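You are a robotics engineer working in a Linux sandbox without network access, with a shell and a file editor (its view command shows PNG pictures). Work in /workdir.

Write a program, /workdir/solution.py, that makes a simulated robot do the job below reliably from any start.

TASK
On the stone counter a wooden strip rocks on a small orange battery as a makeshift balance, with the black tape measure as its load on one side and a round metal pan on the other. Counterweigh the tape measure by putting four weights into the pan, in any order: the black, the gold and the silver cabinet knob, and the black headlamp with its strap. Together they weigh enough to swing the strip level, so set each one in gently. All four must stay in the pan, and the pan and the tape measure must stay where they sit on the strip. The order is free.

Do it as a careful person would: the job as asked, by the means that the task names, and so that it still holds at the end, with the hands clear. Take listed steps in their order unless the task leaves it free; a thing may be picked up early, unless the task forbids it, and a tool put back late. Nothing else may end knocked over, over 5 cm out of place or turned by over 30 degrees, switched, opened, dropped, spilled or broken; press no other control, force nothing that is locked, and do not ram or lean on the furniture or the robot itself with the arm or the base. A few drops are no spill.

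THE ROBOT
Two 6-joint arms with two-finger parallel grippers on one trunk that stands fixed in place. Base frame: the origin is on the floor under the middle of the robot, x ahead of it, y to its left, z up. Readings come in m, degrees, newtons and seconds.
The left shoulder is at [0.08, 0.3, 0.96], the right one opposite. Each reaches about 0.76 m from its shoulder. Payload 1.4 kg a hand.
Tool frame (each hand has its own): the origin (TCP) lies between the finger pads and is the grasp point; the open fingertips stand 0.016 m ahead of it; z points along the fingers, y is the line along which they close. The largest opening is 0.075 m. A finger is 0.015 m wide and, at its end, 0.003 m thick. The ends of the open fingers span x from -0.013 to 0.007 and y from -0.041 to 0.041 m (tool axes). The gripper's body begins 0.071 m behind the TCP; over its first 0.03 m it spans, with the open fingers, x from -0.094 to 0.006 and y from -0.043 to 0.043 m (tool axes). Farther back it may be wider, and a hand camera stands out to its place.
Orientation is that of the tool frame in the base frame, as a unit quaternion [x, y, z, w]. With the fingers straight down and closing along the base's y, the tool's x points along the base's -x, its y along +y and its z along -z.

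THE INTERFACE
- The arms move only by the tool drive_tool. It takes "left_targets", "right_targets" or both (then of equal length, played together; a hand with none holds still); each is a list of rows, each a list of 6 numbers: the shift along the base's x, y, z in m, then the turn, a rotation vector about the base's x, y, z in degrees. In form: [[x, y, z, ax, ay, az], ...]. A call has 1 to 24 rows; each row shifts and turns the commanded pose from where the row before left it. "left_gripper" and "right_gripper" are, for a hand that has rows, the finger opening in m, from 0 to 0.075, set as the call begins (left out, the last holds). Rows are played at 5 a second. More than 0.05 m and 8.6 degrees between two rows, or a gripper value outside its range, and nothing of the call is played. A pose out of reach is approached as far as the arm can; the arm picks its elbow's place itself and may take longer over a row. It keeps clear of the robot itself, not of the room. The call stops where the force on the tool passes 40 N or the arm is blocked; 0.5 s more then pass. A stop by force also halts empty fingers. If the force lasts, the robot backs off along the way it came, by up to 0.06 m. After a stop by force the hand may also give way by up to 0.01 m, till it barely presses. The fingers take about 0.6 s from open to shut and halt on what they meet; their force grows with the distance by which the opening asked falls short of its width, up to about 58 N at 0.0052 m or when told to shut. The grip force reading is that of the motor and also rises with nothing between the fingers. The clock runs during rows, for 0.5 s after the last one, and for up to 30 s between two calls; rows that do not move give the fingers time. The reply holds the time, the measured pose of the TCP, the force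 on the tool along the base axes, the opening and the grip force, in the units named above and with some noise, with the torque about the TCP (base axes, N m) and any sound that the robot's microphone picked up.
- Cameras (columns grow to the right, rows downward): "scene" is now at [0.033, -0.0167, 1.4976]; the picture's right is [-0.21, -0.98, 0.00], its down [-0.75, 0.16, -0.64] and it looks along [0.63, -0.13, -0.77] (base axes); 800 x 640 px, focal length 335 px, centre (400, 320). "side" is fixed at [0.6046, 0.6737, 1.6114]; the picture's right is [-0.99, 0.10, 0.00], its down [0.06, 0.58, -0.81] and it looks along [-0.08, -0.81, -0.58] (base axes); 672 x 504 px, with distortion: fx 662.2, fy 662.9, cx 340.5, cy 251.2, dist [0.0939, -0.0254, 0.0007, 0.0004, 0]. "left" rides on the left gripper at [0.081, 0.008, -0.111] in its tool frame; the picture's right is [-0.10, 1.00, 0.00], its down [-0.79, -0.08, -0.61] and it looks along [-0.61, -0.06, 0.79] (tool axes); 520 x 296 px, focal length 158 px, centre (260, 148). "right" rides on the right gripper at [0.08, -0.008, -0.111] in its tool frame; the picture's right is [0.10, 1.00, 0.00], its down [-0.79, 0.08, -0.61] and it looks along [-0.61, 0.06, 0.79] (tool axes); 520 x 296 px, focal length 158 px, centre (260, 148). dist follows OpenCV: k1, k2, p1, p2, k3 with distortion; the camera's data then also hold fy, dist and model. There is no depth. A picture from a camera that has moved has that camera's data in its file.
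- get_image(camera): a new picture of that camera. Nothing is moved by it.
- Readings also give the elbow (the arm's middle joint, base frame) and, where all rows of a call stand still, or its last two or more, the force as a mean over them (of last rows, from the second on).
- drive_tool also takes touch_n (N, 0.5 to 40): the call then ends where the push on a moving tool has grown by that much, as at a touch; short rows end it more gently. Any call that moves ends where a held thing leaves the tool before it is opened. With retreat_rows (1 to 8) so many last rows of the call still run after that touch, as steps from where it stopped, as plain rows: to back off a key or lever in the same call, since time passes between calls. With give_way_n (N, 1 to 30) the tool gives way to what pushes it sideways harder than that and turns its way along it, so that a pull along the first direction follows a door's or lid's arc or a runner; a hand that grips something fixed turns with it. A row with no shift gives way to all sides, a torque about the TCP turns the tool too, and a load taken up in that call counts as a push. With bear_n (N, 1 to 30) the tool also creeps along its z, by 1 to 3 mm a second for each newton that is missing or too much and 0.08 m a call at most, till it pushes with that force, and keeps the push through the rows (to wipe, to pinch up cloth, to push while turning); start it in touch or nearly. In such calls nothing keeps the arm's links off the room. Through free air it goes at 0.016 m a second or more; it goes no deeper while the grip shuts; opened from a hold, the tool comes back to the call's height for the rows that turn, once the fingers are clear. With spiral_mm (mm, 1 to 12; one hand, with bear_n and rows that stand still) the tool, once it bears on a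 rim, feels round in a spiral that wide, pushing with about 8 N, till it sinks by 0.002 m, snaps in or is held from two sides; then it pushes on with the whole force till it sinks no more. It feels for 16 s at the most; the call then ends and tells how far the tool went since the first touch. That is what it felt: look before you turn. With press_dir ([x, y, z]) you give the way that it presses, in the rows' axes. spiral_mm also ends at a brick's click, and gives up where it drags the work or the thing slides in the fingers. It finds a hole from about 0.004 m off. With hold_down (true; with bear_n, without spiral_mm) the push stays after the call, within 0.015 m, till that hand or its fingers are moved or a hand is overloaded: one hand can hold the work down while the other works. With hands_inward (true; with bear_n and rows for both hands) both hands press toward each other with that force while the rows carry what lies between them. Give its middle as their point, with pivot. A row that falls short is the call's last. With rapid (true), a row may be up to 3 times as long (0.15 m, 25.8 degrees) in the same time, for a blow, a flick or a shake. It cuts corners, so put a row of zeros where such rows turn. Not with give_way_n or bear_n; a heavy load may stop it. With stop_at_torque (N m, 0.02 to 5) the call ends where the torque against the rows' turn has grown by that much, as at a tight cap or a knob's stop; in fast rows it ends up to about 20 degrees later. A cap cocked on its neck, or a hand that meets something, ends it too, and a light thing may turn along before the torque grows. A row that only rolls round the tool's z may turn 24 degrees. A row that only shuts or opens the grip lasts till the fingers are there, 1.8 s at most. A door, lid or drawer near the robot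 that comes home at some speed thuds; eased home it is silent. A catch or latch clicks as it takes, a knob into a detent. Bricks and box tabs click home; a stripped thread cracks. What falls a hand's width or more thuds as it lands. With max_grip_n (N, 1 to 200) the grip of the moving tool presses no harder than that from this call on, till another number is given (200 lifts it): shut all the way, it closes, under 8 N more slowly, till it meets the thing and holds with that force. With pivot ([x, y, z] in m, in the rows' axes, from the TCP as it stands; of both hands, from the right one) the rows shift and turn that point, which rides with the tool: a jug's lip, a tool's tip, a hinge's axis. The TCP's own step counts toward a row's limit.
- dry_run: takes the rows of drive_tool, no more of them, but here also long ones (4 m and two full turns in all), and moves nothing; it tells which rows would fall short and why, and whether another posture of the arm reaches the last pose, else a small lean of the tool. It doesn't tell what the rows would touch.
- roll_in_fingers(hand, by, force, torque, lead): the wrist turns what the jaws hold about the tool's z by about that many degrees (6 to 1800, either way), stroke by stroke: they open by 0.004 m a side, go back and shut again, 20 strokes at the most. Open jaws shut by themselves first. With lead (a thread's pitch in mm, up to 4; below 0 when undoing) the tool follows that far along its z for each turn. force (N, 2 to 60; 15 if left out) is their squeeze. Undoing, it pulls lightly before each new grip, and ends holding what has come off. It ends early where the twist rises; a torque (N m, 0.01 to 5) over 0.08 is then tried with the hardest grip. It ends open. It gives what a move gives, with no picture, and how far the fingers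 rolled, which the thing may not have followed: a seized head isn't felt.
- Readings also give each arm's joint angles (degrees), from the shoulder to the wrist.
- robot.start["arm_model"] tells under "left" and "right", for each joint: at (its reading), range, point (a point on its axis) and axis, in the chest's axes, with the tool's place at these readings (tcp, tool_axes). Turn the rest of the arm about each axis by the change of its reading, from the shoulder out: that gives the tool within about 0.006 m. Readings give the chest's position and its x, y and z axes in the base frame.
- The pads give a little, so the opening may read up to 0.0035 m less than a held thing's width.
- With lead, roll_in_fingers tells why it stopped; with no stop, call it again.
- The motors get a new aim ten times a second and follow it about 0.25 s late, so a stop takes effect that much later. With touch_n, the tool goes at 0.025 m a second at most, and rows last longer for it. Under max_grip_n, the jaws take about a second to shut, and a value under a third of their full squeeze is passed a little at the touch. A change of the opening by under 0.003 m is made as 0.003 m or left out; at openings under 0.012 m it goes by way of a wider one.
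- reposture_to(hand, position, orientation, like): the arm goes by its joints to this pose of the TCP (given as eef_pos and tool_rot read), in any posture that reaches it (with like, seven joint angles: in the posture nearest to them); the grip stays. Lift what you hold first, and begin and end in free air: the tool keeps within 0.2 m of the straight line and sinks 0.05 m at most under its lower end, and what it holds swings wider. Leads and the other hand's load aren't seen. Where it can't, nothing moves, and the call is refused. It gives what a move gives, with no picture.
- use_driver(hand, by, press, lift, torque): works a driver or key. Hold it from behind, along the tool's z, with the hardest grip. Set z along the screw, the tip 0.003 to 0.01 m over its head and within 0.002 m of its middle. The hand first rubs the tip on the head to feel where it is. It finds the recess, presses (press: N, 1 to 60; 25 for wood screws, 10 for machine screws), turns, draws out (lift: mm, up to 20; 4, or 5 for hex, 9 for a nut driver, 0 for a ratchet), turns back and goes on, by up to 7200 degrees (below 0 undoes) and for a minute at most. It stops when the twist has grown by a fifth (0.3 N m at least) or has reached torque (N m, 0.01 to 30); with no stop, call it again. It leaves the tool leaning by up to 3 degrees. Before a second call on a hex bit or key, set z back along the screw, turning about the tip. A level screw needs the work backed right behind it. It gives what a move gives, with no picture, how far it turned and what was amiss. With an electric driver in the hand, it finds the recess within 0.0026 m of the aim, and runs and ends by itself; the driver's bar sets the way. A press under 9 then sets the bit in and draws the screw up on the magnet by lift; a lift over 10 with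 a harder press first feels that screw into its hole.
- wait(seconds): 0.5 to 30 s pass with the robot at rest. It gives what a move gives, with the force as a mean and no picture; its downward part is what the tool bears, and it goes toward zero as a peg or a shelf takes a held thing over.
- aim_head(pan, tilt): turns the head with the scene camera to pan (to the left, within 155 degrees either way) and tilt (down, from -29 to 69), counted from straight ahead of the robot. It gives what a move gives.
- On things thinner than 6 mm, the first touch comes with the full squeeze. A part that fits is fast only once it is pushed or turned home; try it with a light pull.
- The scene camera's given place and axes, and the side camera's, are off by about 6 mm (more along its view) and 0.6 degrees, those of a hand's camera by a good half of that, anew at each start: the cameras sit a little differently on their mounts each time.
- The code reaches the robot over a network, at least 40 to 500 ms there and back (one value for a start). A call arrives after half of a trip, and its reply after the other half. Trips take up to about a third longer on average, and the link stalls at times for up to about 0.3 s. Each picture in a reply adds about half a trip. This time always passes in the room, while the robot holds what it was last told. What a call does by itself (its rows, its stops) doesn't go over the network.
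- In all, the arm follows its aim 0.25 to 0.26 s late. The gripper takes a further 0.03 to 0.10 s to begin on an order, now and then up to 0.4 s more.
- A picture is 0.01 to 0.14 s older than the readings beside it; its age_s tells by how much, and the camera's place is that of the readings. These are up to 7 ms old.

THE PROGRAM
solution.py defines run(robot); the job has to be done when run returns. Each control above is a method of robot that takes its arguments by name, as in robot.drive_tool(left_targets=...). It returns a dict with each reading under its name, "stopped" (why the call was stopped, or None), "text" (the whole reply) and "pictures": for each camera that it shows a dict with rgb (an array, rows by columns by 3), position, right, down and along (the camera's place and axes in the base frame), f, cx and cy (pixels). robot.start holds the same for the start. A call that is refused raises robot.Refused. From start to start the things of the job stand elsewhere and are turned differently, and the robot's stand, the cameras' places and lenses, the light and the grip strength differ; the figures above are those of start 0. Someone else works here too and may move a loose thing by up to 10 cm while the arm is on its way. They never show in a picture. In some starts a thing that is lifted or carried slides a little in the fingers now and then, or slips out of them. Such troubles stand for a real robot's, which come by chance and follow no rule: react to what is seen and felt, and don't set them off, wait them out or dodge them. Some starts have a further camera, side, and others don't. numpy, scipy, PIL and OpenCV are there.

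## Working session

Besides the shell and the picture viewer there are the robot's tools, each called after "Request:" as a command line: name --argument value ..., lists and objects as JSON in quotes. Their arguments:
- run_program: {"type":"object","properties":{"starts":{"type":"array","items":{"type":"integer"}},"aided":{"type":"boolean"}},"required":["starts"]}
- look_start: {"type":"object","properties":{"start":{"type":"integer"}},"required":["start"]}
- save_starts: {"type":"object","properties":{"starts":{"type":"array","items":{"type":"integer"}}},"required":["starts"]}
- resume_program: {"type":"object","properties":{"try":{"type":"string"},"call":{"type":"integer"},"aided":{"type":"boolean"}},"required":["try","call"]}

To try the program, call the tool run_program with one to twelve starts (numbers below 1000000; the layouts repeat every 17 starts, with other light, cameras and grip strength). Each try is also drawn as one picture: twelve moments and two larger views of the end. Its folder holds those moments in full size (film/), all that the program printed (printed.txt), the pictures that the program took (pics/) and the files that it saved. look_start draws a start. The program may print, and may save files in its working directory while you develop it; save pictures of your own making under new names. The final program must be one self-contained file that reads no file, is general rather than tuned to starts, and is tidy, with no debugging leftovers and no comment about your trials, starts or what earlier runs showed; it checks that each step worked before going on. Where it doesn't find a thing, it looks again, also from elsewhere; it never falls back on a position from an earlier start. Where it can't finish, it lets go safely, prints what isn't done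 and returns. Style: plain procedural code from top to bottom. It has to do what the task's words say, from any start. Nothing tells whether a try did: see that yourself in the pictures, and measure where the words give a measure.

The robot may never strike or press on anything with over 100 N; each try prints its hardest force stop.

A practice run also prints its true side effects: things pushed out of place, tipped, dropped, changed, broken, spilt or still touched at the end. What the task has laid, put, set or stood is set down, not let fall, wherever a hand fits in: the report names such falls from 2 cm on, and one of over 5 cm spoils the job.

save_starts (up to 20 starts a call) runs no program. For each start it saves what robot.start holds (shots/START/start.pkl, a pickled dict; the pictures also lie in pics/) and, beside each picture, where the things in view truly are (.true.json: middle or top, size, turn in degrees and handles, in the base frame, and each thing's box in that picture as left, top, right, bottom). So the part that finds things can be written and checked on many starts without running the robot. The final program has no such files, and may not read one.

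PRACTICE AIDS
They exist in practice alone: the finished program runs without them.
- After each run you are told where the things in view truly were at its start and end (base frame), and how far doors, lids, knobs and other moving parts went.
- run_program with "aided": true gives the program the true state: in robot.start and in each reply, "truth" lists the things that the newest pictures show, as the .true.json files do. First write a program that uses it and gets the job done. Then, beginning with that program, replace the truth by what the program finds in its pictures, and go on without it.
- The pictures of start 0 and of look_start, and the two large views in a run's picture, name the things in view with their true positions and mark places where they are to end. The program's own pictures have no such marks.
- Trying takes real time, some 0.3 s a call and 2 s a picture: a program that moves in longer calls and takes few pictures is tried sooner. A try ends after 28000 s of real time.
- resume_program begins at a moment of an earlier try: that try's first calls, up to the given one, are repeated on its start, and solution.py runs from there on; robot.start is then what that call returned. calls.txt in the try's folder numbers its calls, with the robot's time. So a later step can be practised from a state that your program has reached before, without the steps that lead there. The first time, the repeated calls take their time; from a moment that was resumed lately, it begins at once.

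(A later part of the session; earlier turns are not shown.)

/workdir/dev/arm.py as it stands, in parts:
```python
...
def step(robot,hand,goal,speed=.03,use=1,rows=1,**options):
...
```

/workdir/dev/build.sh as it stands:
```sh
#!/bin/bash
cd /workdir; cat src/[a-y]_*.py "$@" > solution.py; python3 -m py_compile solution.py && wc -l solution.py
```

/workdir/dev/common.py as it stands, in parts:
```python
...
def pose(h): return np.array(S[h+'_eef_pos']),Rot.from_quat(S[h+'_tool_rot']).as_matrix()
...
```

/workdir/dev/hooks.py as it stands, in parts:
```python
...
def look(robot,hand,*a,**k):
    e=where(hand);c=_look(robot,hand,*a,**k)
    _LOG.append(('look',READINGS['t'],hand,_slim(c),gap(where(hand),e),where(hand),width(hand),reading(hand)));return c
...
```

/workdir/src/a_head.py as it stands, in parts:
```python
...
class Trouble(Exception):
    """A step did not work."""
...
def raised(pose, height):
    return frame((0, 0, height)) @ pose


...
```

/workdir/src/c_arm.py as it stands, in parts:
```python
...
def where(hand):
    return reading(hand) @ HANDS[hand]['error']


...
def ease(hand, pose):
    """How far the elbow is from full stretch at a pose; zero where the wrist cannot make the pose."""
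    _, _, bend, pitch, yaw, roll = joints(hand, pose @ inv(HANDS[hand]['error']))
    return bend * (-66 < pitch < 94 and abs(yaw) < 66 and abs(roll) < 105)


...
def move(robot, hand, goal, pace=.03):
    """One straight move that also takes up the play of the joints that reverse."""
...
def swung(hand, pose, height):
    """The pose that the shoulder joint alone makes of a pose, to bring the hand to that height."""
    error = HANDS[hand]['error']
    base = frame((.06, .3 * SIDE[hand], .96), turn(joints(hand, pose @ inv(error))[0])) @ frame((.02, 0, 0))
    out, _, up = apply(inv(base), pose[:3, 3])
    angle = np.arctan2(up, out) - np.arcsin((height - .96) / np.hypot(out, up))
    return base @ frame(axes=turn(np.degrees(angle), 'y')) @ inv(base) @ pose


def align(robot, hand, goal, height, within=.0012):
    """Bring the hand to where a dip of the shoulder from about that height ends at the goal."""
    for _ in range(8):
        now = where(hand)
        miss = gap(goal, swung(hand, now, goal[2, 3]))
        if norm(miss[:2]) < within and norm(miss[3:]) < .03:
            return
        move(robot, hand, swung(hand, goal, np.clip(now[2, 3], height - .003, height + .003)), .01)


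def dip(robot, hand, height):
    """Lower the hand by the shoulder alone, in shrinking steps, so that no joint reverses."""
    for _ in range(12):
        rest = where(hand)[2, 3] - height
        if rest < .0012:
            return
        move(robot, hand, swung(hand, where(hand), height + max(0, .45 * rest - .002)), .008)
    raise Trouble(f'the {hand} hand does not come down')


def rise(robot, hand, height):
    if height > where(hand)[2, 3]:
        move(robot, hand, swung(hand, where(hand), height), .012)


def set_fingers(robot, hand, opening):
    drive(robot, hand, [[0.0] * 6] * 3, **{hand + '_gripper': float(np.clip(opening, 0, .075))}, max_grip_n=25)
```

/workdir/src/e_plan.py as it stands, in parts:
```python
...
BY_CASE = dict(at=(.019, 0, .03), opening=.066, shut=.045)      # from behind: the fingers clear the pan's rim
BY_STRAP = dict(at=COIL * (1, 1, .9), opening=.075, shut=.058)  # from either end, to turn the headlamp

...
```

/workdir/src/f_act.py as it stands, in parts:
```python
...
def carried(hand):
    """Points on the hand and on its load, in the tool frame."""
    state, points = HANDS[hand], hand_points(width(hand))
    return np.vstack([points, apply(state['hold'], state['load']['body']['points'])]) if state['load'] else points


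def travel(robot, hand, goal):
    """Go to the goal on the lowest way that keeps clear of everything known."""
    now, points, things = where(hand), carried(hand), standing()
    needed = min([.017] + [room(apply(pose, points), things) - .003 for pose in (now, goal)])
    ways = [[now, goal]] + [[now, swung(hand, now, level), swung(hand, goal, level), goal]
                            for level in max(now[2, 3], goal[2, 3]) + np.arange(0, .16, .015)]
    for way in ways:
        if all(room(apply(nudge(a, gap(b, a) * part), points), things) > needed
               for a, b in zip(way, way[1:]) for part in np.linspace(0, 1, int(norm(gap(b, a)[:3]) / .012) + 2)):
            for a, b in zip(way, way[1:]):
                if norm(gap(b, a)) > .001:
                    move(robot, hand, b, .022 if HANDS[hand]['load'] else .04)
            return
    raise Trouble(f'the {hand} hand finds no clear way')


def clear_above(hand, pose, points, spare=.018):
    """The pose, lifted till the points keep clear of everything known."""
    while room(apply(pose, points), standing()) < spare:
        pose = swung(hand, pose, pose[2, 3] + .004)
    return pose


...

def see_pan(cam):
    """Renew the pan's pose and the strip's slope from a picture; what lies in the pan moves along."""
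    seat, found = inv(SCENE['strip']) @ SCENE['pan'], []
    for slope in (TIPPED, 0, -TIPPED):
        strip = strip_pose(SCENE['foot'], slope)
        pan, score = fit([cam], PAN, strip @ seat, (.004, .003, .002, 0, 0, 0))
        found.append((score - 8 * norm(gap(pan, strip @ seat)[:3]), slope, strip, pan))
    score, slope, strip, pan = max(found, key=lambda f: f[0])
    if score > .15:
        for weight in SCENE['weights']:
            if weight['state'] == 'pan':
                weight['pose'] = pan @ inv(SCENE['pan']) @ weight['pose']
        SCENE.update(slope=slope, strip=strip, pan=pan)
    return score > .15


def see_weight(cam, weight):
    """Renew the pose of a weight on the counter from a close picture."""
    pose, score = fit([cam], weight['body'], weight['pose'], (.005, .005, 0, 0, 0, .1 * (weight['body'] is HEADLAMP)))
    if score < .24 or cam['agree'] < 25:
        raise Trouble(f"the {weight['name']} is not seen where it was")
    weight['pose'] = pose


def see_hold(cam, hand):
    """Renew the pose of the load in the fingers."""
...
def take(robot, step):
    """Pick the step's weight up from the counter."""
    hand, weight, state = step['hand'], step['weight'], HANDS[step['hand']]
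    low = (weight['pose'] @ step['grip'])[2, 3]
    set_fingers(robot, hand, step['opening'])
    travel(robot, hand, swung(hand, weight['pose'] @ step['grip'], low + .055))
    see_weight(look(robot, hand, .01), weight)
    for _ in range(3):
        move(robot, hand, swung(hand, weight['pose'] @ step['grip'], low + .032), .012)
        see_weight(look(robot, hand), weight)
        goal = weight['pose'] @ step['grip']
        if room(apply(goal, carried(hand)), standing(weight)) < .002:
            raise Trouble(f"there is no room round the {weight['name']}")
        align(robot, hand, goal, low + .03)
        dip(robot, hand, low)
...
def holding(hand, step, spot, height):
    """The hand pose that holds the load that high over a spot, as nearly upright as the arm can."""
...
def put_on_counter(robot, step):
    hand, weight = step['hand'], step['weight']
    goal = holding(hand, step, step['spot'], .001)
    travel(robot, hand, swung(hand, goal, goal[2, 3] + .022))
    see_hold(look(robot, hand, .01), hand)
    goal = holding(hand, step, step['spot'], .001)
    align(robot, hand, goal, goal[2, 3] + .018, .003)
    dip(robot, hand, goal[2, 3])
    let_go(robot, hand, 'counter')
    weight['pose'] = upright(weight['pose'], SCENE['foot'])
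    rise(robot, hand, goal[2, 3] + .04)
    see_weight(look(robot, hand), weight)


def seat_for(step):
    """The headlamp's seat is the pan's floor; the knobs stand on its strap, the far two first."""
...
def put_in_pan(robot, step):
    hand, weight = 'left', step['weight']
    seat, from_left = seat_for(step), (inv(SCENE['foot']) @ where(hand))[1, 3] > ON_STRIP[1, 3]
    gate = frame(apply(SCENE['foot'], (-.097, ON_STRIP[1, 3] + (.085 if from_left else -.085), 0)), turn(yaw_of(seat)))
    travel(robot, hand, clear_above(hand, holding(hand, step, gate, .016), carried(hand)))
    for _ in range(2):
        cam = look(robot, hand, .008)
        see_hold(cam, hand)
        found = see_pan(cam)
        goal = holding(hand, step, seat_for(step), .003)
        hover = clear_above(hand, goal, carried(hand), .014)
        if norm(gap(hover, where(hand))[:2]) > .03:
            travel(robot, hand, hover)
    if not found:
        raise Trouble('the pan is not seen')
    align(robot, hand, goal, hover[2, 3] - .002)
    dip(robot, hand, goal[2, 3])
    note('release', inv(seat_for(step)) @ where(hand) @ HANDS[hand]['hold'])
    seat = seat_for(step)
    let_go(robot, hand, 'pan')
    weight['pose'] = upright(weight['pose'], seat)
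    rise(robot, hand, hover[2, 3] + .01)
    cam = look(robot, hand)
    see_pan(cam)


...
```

```bash
cd /workdir; python3 dev/rep.py 011_start25 20 200; echo; python3 dev/rep.py 011_start20 20 200 "look fit note text truth move" | cut -c1-150
```

```text
24 look l 334 [-1.9 -6.6 0.5 -2.2 -0.3 0.3] at [462 121 1064] h-22 t36 w75.0
24 NOTE step left headlamp pan
41 look l 193 [-0.2 3.4 -1.1 0.4 0.4 0.2] at [596 42 993] h-10 t59 w65.9
41   fit see_weight HEADLAMP 0.34 [-2.8 1.1 0.0 -0.0 -0.0 4.0]
44 look l 207 [1.1 -0.5 1.1 -0.1 0.1 -0.0] at [603 30 985] h-6 t60 w65.9
44   fit see_weight HEADLAMP 0.33 [0.5 -0.4 0.0 0.0 0.0 -1.8]
50 look l 216 [-1.4 -0.8 -1.1 0.0 0.1 -0.1] at [598 29 943] h-8 t56 w65.9
50   fit see_weight HEADLAMP 0.48 [1.4 -0.3 0.0 0.0 0.0 -0.8]
50 NOTE miss [2.6 1.7 1.8]
54 NOTE width 0.0446
55 look l 311 [-0.1 0.8 -0.5 0.0 0.0 -0.1] at [596 30 958] h-8 t57 w44.6
55   fit see_hold HEADLAMP 0.53 [-1.1 -0.1 0.1 0.5 0.2 -0.9]
58 look l 275 [-0.7 -1.8 0.4 0.2 -0.0 0.1] at [581 57 958] h-13 t56 w44.6
58   fit see_hold HEADLAMP 0.52 [-0.7 -0.2 0.0 0.2 0.3 -1.1]
58   fit see_pan PAN 0.33 [8.0 5.7 1.9 0.0 0.0 0.0]
58   fit see_pan PAN 0.16 [4.5 -1.6 2.4 0.0 0.0 0.0]
58   fit see_pan PAN 0.07 [8.7 -4.9 4.6 0.0 0.0 0.0]
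63 look l 90 [0.6 -0.4 0.8 -0.2 -0.6 0.1] at [684 147 1061] h-11 t62 w44.6
63   fit see_hold HEADLAMP 0.53 [0.9 0.1 0.1 -0.5 -0.4 1.0]
63   fit see_pan PAN 0.46 [-5.3 -4.8 -4.1 0.0 0.0 0.0]
63   fit see_pan PAN 0.22 [14.4 -5.7 5.6 0.0 0.0 0.0]
63   fit see_pan PAN 0.05 [0.6 0.5 -3.1 0.0 0.0 0.0]
72 NOTE release [0.2 -2.1 2.5 -0.2 -0.4 -0.3]
76 look l 96 [1.1 0.4 -0.6 0.1 0.2 0.0] at [676 140 1068] h-13 t63 w53.6
76   fit see_pan PAN 0.46 [1.3 -0.6 -0.0 0.0 0.0 0.0]
76   fit see_pan PAN 0.14 [-1.0 0.3 0.3 0.0 0.0 0.0]
76   fit see_pan PAN 0.10 [-0.5 2.6 1.5 0.0 0.0 0.0]
76 NOTE step left knob pan
83 look l 106 [-0.5 -0.1 -0.9 0.3 -0.0 -0.3] at [565 -37 994] h-30 t60 w39.6
83   fit see_weight KNOB 0.49 [0.2 0.1 0.0 0.0 0.0 0.0]
86 look l 133 [-0.0 -0.2 1.4 -0.1 -0.2 0.1] at [566 -36 972] h-30 t58 w39.6
86   fit see_weight KNOB 0.52 [0.3 0.2 0.0 0.0 0.0 0.0]
91 look l 116 [0.1 0.9 -0.2 0.1 0.4 -0.0] at [568 -32 942] h-29 t55 w39.6
91   fit see_weight KNOB 0.53 [-0.6 0.1 0.0 0.0 0.0 0.0]
91 NOTE miss [ 0.9 -1.3 -0.4]
95 NOTE width 0.0168
96 look l 167 [0.3 0.3 -0.9 -0.1 -0.2 0.1] at [566 -31 957] h-29 t56 w16.6
96   fit see_hold KNOB 0.54 [0.2 -0.7 0.3 0.8 0.7 -0.1]
99 look l 262 [-1.9 -1.1 0.9 -0.3 0.3 -0.3] at [560 59 963] h-15 t56 w16.6
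99   fit see_hold KNOB 0.47 [0.7 -0.7 0.1 -2.2 -0.6 0.7]
99   fit see_pan PAN 0.33 [0.1 2.4 2.5 0.0 0.0 0.0]
99   fit see_pan PAN 0.12 [8.1 0.3 3.2 0.0 0.0 0.0]
99   fit see_pan PAN 0.04 [-2.7 0.4 -1.6 0.0 0.0 0.0]
105 look l 132 [0.0 -1.8 1.2 -0.3 -0.5 0.1] at [655 160 1052] h-14 t58 w16.6
105   fit see_hold KNOB 0.57 [-0.1 -0.2 0.2 -1.1 -1.2 0.3]
105   fit see_pan PAN 0.48 [-1.1 -2.7 -2.4 0.0 0.0 0.0]
105   fit see_pan PAN 0.10 [3.7 -8.5 -3.4 0.0 0.0 0.0]
105   fit see_pan PAN 0.07 [-2.7 0.9 1.9 0.0 0.0 0.0]
116 NOTE release [-0.6 -1.1 0.6 0.1 0.4 0.0]
120 look l 138 [1.6 2.4 -1.3 0.0 0.0 0.4] at [654 163 1058] h-14 t57 w25.7
120   fit see_pan PAN 0.49 [-0.1 -0.1 -0.4 0.0 0.0 0.0]
120   fit see_pan PAN 0.10 [5.8 -5.8 -1.7 0.0 0.0 0.0]
120   fit see_pan PAN 0.07 [1.6 -0.7 0.1 0.0 0.0 0.0]
120 NOTE step left knob pan
128 look l 101 [1.0 -0.1 -1.8 0.9 -0.1 -0.4] at [548 -167 991] h-40 t67 w39.6
128   fit see_weight KNOB 0.38 [0.5 -0.3 0.0 0.0 0.0 0.0]
131 look l 127 [-0.2 0.1 0.2 -0.0 0.1 -0.3] at [549 -171 981] h-40 t68 w39.6
131   fit see_weight KNOB 0.43 [0.0 -0.0 0.0 0.0 0.0 0.0]
136 look l 0 [0.0 0.0 0.0 0.0 0.0 0.0] at [547 -166 941] h-40 t64 w39.6
136   fit see_weight KNOB 0.39 [-0.4 0.7 0.0 0.0 0.0 0.0]

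22     move l [402 136 1072] [-3.6 1.8 7.4] [-5.5, 3.3, -5.5]
22 look l 315 [-5.3 -0.5 -0.6 2.4 -0.6 -0.9] at [396 136 1072] h-23 t36 w74.9
22 NOTE step right headlamp relay
40     move l [285 470 983] [-2.8 -5.5 -9.0] [-2.3, -3.2, -3.7]
47     move r [512 22 1001] [4.6 0.9 8.2] [-10.5, -6.2, -4.9]
47 look r 90 [-8.3 6.6 -2.2 -3.1 -2.7 -1.0] at [504 29 999] h77 t48 w74.9
47   fit see_weight HEADLAMP 0.35 [0.2 -0.3 0.0 -0.0 0.0 1.9]
49     move r [507 22 970] [-2.7 0.3 -0.3] [4.4, 2.0, 1.0]
49 look r 150 [-1.9 2.4 -3.6 -0.3 -0.2 0.5] at [505 24 966] h81 t47 w74.9
49   fit see_weight HEADLAMP 0.40 [0.2 -0.0 0.0 -0.0 0.0 0.9]
51     move r [509 22 964] [-1.1 0.6 -1.6] [-11.9, -5.0, -3.8]
52     move r [510 22 966] [-0.0 0.6 1.0] [3.0, 1.6, 0.4]
53     move r [509 23 953] [-0.2 0.6 4.5] [-0.1, 0.3, 1.2]
54     move r [510 22 941] [0.3 -0.6 -1.8] [-9.1, -2.6, -1.2]
55     move r [509 22 938] [-0.2 -0.2 -0.1] [-0.5, 0.3, -0.1]
55 look r 140 [-0.5 -0.7 -1.7 -0.1 -0.1 0.4] at [509 21 936] h82 t45 w74.9
55   fit see_weight HEADLAMP 0.48 [-0.3 -0.4 0.0 -0.0 0.0 0.9]
55 NOTE miss [ 0.1 -0.5  1.8]
58 NOTE width 0.064
60     move r [507 20 952] [-3.0 -1.4 -5.6] [13.0, 4.7, 0.6]
60 look r 119 [0.3 -0.4 0.3 0.1 0.3 -0.4] at [507 19 953] h82 t46 w64.0
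60   fit see_hold HEADLAMP 0.52 [-3.0 0.3 -0.0 0.5 2.1 1.1]
65     move r [508 6 969] [2.1 0.7 11.6] [-4.3, -4.5, -2.3]
65 look r 265 [-6.7 -9.1 5.7 4.8 -2.4 0.3] at [502 -3 975] h-2 t52 w64.0
65   fit see_hold HEADLAMP 0.47 [1.3 0.3 0.6 -0.3 -1.5 -0.2]
68     move r [505 5 948] [-0.3 0.2 -8.4] [0.1, -0.3, -0.3]
69     move r [505 6 941] [0.1 0.4 1.8] [-0.8, -2.0, 0.3]
70     move r [505 6 939] [0.6 0.5 2.7] [-8.6, -7.7, -0.7]
70     move r [505 6 939] [0.1 0.2 3.1] [-2.4, -3.3, 1.0]
71     move r [506 7 938] [0.5 1.1 2.9] [-9.3, -8.5, -1.4]
72     move r [506 7 938] [0.5 0.2 2.9] [-2.6, -2.0, 3.2]
73     move r [507 7 939] [0.6 -0.4 3.0] [-4.5, -3.3, 2.0]
74     move r [507 7 938] [-0.0 0.3 2.8] [-5.5, -5.5, 2.8]
74     move r [508 7 938] [1.8 0.1 2.4] [-8.3, -6.0, 3.0]
75     move r [508 8 938] [-0.1 1.0 2.4] [-3.1, -2.5, 4.7]
76     move r [509 9 938] [1.0 0.7 2.4] [-5.0, -4.8, 4.0]
77     move r [511 9 937] [1.5 0.9 2.0] [-7.7, -6.2, 4.2]
78     move r [511 9 938] [0.3 -0.3 2.1] [-3.0, -2.3, 5.9]
```

```bash
cd /workdir; python3 - <<'E'
p='src/c_arm.py';s=open(p).read()
a=s.index('def dip(');b=s.index('def rise(')
s=s[:a]+'''def dip(robot, hand, height):
    """Lower the hand by the shoulder alone, so that no joint reverses, till it arrives or rests."""
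    stalls, before = 0, np.inf
    for _ in range(12):
        rest = where(hand)[2, 3] - height
        stalls = stalls + 1 if before - rest < .0006 else 0
        if rest < .0012 or (stalls and rest < .0035) or (stalls > 1 and rest < .007):
            return
        if stalls > 2:
            break
        move(robot, hand, swung(hand, where(hand), height + max(0, .45 * rest - .002)), .008)
        before = rest
    raise Trouble(f'the {hand} hand does not come down')


'''+s[b:]
s=s.replace("np.arcsin((height - .96) / np.hypot(out, up))","np.arcsin(min(1, (height - .96) / np.hypot(out, up)))")
s=s.replace('''def align(''','''def lifted(hand, pose, height):
    """The pose at another height: straight above where the arm can make that, else swung up."""
    above = raised(pose, height - pose[2, 3])
    return above if ease(hand, above) > 30 else swung(hand, pose, height)


def align(''')
open(p,'w').write(s)
p='src/e_plan.py';s=open(p).read()
s=s.replace("opening=.075, shut=.058","opening=.075, shut=.063")
open(p,'w').write(s)
p='src/f_act.py';s=open(p).read()
s=s.replace("[now, swung(hand, now, level), swung(hand, goal, level), goal]","[now, lifted(hand, now, level), lifted(hand, goal, level), goal]")
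s=s.replace("if score < .24 or cam['agree'] < 25:","if score < .24:")
s=s.replace('''def see_pan(cam):''','''def look_round(robot, hand):
    """A look after a longer way; where the stone's pattern is not recognised, again from higher up."""
    for _ in range(3):
        cam = look(robot, hand, .01)
        if cam['agree'] >= 25:
            return cam
        rise(robot, hand, where(hand)[2, 3] + .025)
    raise Trouble(f'the {hand} hand does not find its place over the counter')


def see_pan(cam):''')
s=s.replace("see_weight(look(robot, hand, .01), weight)","see_weight(look_round(robot, hand), weight)")
s=s.replace('''    goal = holding(hand, step, step['spot'], .001)
    travel(robot, hand, swung(hand, goal, goal[2, 3] + .022))
    see_hold(look(robot, hand, .01), hand)
    goal = holding(hand, step, step['spot'], .001)
''','''    goal = holding(hand, step, step['spot'], .002)
    travel(robot, hand, swung(hand, goal, goal[2, 3] + .022))
    see_hold(look_round(robot, hand), hand)
    goal = holding(hand, step, step['spot'], .002)
''')
a=s.index("    for _ in range(2):\n        cam = look(robot, hand, .008)");b=s.index("    align(robot, hand, goal, hover")
s=s[:a]+'''    see_hold(look(robot, hand, .008), hand)
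    travel(robot, hand, clear_above(hand, holding(hand, step, seat, .003), carried(hand), .014))
    cam = look_round(robot, hand)
    see_hold(cam, hand)
    if not see_pan(cam):
        raise Trouble('the pan is not seen')
    goal = holding(hand, step, seat_for(step), .003)
    hover = clear_above(hand, goal, carried(hand), .012)
'''+s[b:]
open(p,'w').write(s)
E
dev/build.sh dev/hooks.py
```

```text
927 solution.py
```

Request:
run_program --starts '[25,20,29]' --aided true

```text
start 25: the program ran to its end; ended at 175 s after 109 calls; force stops 0; side effects: none; picture: runs/012_start25/film.png
truly, at the start (base frame, m): cabinet knob middle [0.57, -0.031, 0.928], turned 83.0 degrees; drain pan middle [0.66, 0.15, 0.98], turned -90.0 degrees; cabinet knob middle [0.549, -0.165, 0.928], turned 17.0 degrees; cabinet knob middle [0.567, -0.305, 0.928], turned -41.0 degrees; headlamp middle [0.575, 0.04, 0.933], turned 82.0 degrees; tape measure middle [0.66, -0.19, 0.953], turned -90.0 degrees; nine volt battery middle [0.66, -0.03, 0.923], turned 0.0 degrees; marked trim strip middle [0.66, -0.031, 0.939], turned -90.0 degrees; lamp bracket middle [0.801, 0.326, 0.935], turned -70.0 degrees
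truly, at the end (base frame, m): cabinet knob middle [0.665, 0.167, 1.002], turned 98.0 degrees; drain pan middle [0.661, 0.149, 0.98], turned -90.0 degrees; cabinet knob middle [0.652, 0.131, 0.999], turned 43.0 degrees; cabinet knob middle [0.567, -0.305, 0.928], turned -43.0 degrees; headlamp middle [0.659, 0.15, 0.979], turned 74.0 degrees; tape measure middle [0.66, -0.19, 0.953], turned -90.0 degrees; marked trim strip middle [0.66, -0.031, 0.939], turned -90.0 degrees; nine volt battery middle [0.66, -0.03, 0.923], turned 0.0 degrees; pliers middle [0.98, -0.323, 0.922], turned 110.0 degrees; pliers handle middle [1.006, -0.326, 0.922], turned to 0.0 degrees (shut 0.0, open 30.0)
truly, parts that move: pliers handle turns from 0 (shut) to 30 (open) degrees: 0 at the start, 0 to 0 on the way, 0 at the end
174.9 the grip missed the knob

start 20: the program ran to its end; ended at 235 s after 153 calls; force stops 0; side effects: none; picture: runs/012_start20/film.png
truly, at the start (base frame, m): cabinet knob middle [0.48, -0.076, 0.928], turned -66.0 degrees; drain pan middle [0.61, 0.15, 0.98], turned -90.0 degrees; cabinet knob middle [0.551, -0.11, 0.928], turned 71.0 degrees; cabinet knob middle [0.506, -0.186, 0.928], turned 134.0 degrees; headlamp middle [0.513, 0.033, 0.933], turned -179.0 degrees; tape measure middle [0.61, -0.19, 0.953], turned -90.0 degrees; cap nut middle [0.672, 0.387, 0.919], turned -90.0 degrees; cap nut middle [0.681, 0.364, 0.919], turned -90.0 degrees; nine volt battery middle [0.61, -0.03, 0.923], turned 0.0 degrees; marked trim strip middle [0.61, -0.031, 0.939], turned -90.0 degrees; lamp bracket middle [0.751, 0.326, 0.935], turned -70.0 degrees
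truly, at the end (base frame, m): cabinet knob middle [0.613, 0.175, 0.989], turned -42.0 degrees; drain pan middle [0.611, 0.153, 0.968], turned -89.0 degrees; cabinet knob middle [0.6, 0.138, 0.988], turned 75.0 degrees; cabinet knob middle [0.583, 0.165, 0.989], turned 161.0 degrees; headlamp middle [0.609, 0.156, 0.968], turned 72.0 degrees; tape measure middle [0.61, -0.189, 0.962], turned -90.0 degrees; cap nut middle [0.672, 0.387, 0.919], turned -90.0 degrees; cap nut middle [0.681, 0.364, 0.919], turned -90.0 degrees
slope 0

start 29: the program ran to its end; ended at 159 s after 89 calls; force stops 0; side effects: none; picture: runs/012_start29/film.png
truly, at the start (base frame, m): cabinet knob middle [0.634, -0.125, 0.928], turned 15.0 degrees; drain pan middle [0.71, 0.1, 0.98], turned -90.0 degrees; cabinet knob middle [0.634, -0.189, 0.928], turned 74.0 degrees; cabinet knob middle [0.599, -0.309, 0.928], turned 13.0 degrees; headlamp middle [0.618, 0.002, 0.933], turned -83.0 degrees; tape measure middle [0.71, -0.24, 0.953], turned -90.0 degrees; cap nut middle [0.772, 0.337, 0.919], turned -90.0 degrees; nine volt battery middle [0.71, -0.08, 0.923], turned 0.0 degrees; marked trim strip middle [0.71, -0.081, 0.939], turned -90.0 degrees; cap nut middle [0.781, 0.314, 0.919], turned -90.0 degrees
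truly, at the end (base frame, m): cabinet knob middle [0.603, -0.239, 0.928], turned 15.0 degrees; drain pan middle [0.71, 0.1, 0.98], turned -90.0 degrees; cabinet knob middle [0.634, -0.189, 0.928], turned 74.0 degrees; cabinet knob middle [0.599, -0.309, 0.928], turned 13.0 degrees; headlamp middle [0.624, -0.124, 0.933], turned 2.0 degrees; tape measure middle [0.71, -0.24, 0.953], turned -90.0 degrees; marked trim strip middle [0.71, -0.081, 0.939], turned -90.0 degrees; nine volt battery middle [0.71, -0.08, 0.923], turned 0.0 degrees; pendant lamp middle [0.85, 0.056, 1.662], turned -90.0 degrees; cap nut middle [0.781, 0.314, 0.919], turned -90.0 degrees; lamp bracket middle [0.851, 0.276, 0.935], turned -70.0 degrees; cap nut middle [0.772, 0.337, 0.919], turned -90.0 degrees
158.3 the headlamp is not seen where it was
```

```bash
cd /workdir; python3 dev/rep.py 012_start25 135 200 "look fit note text truth" | grep -v "see_pan PAN 0.[01]"; echo; python3 dev/rep.py 012_start29 20 200 | cut -c1-150; python3 dev/rep.py 012_start20 20 300 "note text truth"
```

```text
136 look l 317 [-1.2 -0.8 2.1 -0.4 -0.1 0.4] at [564 57 965] h-14 t54 w16.6
136   fit see_hold KNOB 0.36 [2.4 -0.6 0.2 -1.2 8.6 -0.2]
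140 look l 96 [-0.9 -3.8 -0.4 -0.2 -0.7 0.4] at [648 119 1039] h-12 t63 w16.5
140   fit see_hold KNOB 0.53 [1.7 0.5 -0.3 -3.2 0.8 -0.6]
140   fit see_pan PAN 0.43 [-1.0 -0.1 0.0 0.0 0.0 0.0]
147 NOTE release [-0.5 -1.0 2.8 -0.2 -0.4 -0.1]
151 look l 96 [1.5 2.8 0.3 0.2 0.1 0.2] at [644 123 1059] h-13 t66 w25.7
151   fit see_pan PAN 0.47 [0.3 0.4 0.7 0.0 0.0 0.0]
151   fit see_pan PAN 0.21 [19.1 -14.9 6.5 0.0 0.0 0.0]
151 NOTE step right knob relay
162 look r 300 [2.2 -1.2 0.2 0.1 0.3 -0.1] at [569 -310 989] h-0 t36 w40.0
162   fit see_weight KNOB 0.26 [3.5 1.1 0.0 0.0 0.0 0.0]
165 look r 271 [0.0 -0.2 -0.5 0.2 0.1 0.0] at [569 -311 976] h1 t34 w40.0
165   fit see_weight KNOB 0.24 [0.8 -0.7 0.0 0.0 0.0 0.0]
171 look r 233 [0.3 0.9 -0.1 -0.0 0.0 0.2] at [570 -311 939] h1 t29 w40.0
171   fit see_weight KNOB 0.28 [-3.1 0.4 0.0 0.0 0.0 0.0]
171 NOTE miss [-3.5  0.5  3.3]
174 NOTE width 0.0277

23 look l 358 [7.1 1.3 8.0 -2.2 -2.1 1.9] at [537 102 1071] h-20 t39 w75.0
23 NOTE step right knob relay
42 look r 277 [1.0 -0.3 -3.4 -0.2 -0.1 -0.1] at [646 -119 990] h9 t50 w40.0
42   fit see_weight KNOB 0.43 [-0.8 -0.1 0.0 0.0 0.0 0.0]
45 look r 384 [-1.1 1.3 -0.4 -0.1 0.2 0.0] at [639 -120 971] h10 t48 w40.0
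45   fit see_weight KNOB 0.45 [0.2 -0.1 0.0 0.0 0.0 0.0]
51 look r 401 [-0.3 0.4 0.8 -0.1 0.1 0.2] at [640 -121 943] h9 t45 w40.0
51   fit see_weight KNOB 0.47 [-0.0 -0.1 0.0 0.0 0.0 0.0]
51 NOTE miss [-0.1 -0.1 -0.8]
55 NOTE width 0.0168
57 look r 422 [0.2 -0.3 -1.3 0.1 -0.0 -0.1] at [639 -121 951] h9 t46 w16.8
57   fit see_hold KNOB 0.47 [-0.1 0.4 0.0 0.4 2.0 -0.3]
62 look r 305 [-0.3 1.6 -0.1 0.4 0.4 0.1] at [611 -231 967] h10 t50 w16.8
62   fit see_hold KNOB 0.42 [0.9 -0.7 0.3 -2.9 -4.2 0.0]
72 look r 313 [0.6 -0.9 -0.3 0.0 -0.1 -0.1] at [612 -234 986] h10 t48 w36.8
72   fit see_weight KNOB 0.52 [0.6 -1.3 0.0 0.0 0.0 0.0]
72 NOTE step right headlamp relay
80 look r 304 [-1.6 -0.9 -3.1 -0.9 -0.6 0.1] at [633 5 991] h7 t60 w74.8
80   fit see_weight HEADLAMP 0.36 [1.4 0.4 0.0 -0.0 0.0 -0.2]
83 look r 347 [-0.1 0.9 1.3 0.0 -0.2 0.0] at [636 9 966] h6 t57 w74.8
83   fit see_weight HEADLAMP 0.41 [0.5 0.1 0.0 -0.0 0.0 -0.4]
91 look r 173 [0.9 -2.2 0.1 -0.0 0.2 -0.3] at [639 5 940] h5 t55 w74.8
91   fit see_weight HEADLAMP 0.30 [0.5 -1.1 0.0 -0.0 0.0 -3.3]
91 NOTE miss [-0.2  0.3 -1.6]
94 NOTE width 0.0648
96 look r 207 [-0.4 1.9 -1.4 -0.1 0.1 0.4] at [638 4 944] h5 t55 w64.8
96   fit see_hold HEADLAMP 0.45 [-3.6 -1.3 -0.8 0.0 3.8 2.0]
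100 look r 175 [6.2 -5.1 -2.7 -0.0 1.6 -0.2] at [621 7 965] h47 t60 w64.8
100   fit see_hold HEADLAMP 0.52 [0.5 0.8 -0.1 0.3 -0.2 1.6]
109 look r 86 [1.2 -1.4 -1.4 0.1 -0.0 -0.1] at [619 11 985] h45 t63 w74.8
109   fit see_weight HEADLAMP 0.43 [1.8 -2.4 0.0 0.0 0.0 -1.5]
109 NOTE step right headlamp relay
115 look r 251 [-0.0 5.7 5.2 -0.6 -1.1 0.2] at [616 11 996] h16 t56 w74.8
115   fit see_weight HEADLAMP 0.39 [-0.2 -1.3 0.0 -0.0 -0.0 4.1]
118 look r 243 [-1.5 1.6 -0.2 -0.0 0.1 -0.1] at [615 10 972] h19 t53 w74.8
118   fit see_weight HEADLAMP 0.36 [-0.1 -0.3 0.0 0.0 0.0 -3.2]
125 look r 158 [0.6 -0.4 1.4 -0.0 0.0 0.2] at [618 5 939] h16 t50 w74.8
125   fit see_weight HEADLAMP 0.42 [0.6 1.2 0.0 -0.0 -0.0 1.4]
125 NOTE miss [-0.8  2.2 -0.5]
129 NOTE width 0.0644
130 look r 196 [0.2 -0.3 -2.2 0.0 -0.0 -0.2] at [618 5 945] h16 t51 w64.4
130   fit see_hold HEADLAMP 0.41 [-3.0 0.3 0.3 0.7 1.5 -1.5]
135 look r 157 [6.3 -4.9 0.0 -0.2 1.7 0.4] at [625 -35 964] h65 t53 w64.4
135   fit see_hold HEADLAMP 0.50 [-2.4 0.4 0.7 -0.5 -0.9 -3.4]
144 look r 85 [1.9 -2.0 -2.0 -0.3 0.1 -0.3] at [620 -27 980] h67 t53 w75.0
144   fit see_weight HEADLAMP 0.37 [2.0 -1.9 0.0 -0.0 -0.0 0.4]
144 NOTE step left headlamp relay
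158 look l 25 [5.7 2.9 2.6 -0.4 -0.7 0.9] at [627 -33 993] h-54 t60 w75.0
158   fit see_weight HEADLAMP 0.10 [-5.1 4.1 0.0 0.0 -0.0 7.4]
21 NOTE step right headlamp relay
47 NOTE miss [-0.8 -1.   1.7]
50 NOTE width 0.064
65 NOTE step left headlamp pan
87 NOTE miss [-0.6  0.5  2.4]
91 NOTE width 0.0449
109 NOTE release [-0.7 1.4 4.1 0.5 -0.4 0.0]
112 NOTE step left knob pan
132 NOTE miss [-1.3 -0.2 -1.4]
135 NOTE width 0.0168
149 NOTE release [0.4 -1.0 2.6 0.2 0.2 0.0]
152 NOTE step left knob pan
170 NOTE miss [ 0.4  0.4 -0.6]
174 NOTE width 0.0168
189 NOTE release [-0.0 0.3 2.8 0.2 0.3 -0.2]
192 NOTE step left knob pan
208 NOTE miss [ 2.1  1.8 -3. ]
211 NOTE width 0.0168
227 NOTE release [-0.4 0.5 3.4 -0.1 0.6 -0.1]
230 TRUE drain pan [611 153 968 -89 1]
230 TRUE tape measure [610 -189 962 -90 1]
230 TRUE marked trim strip [610 -30 938 -90 1]
```

View /workdir/runs/012_start20/film.png

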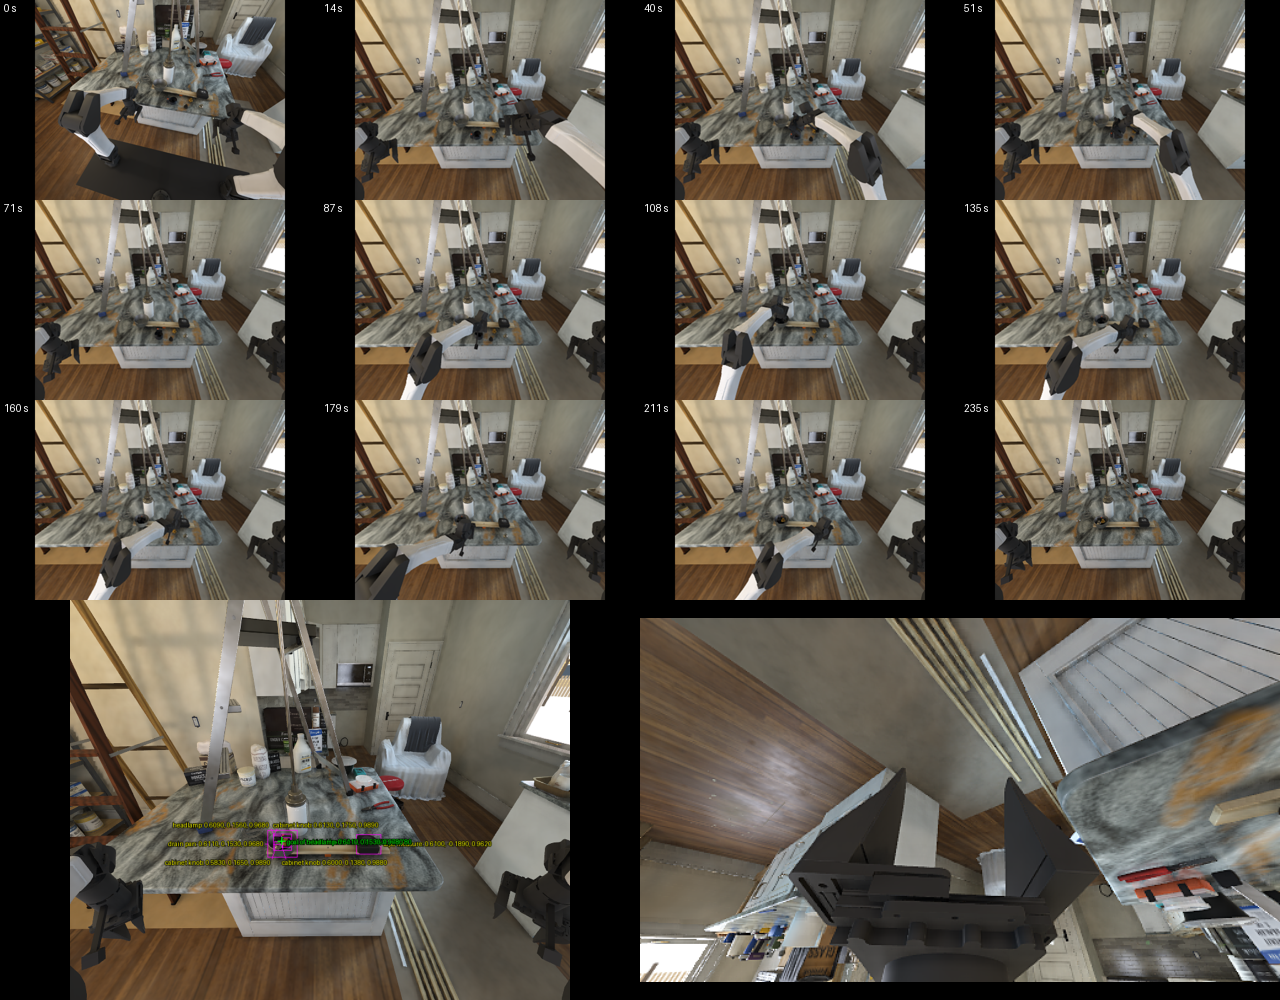

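```bash
cd /workdir; python3 dev/rep.py 012_start25 100 200 pic KNOB
```

```text
(no output)
```

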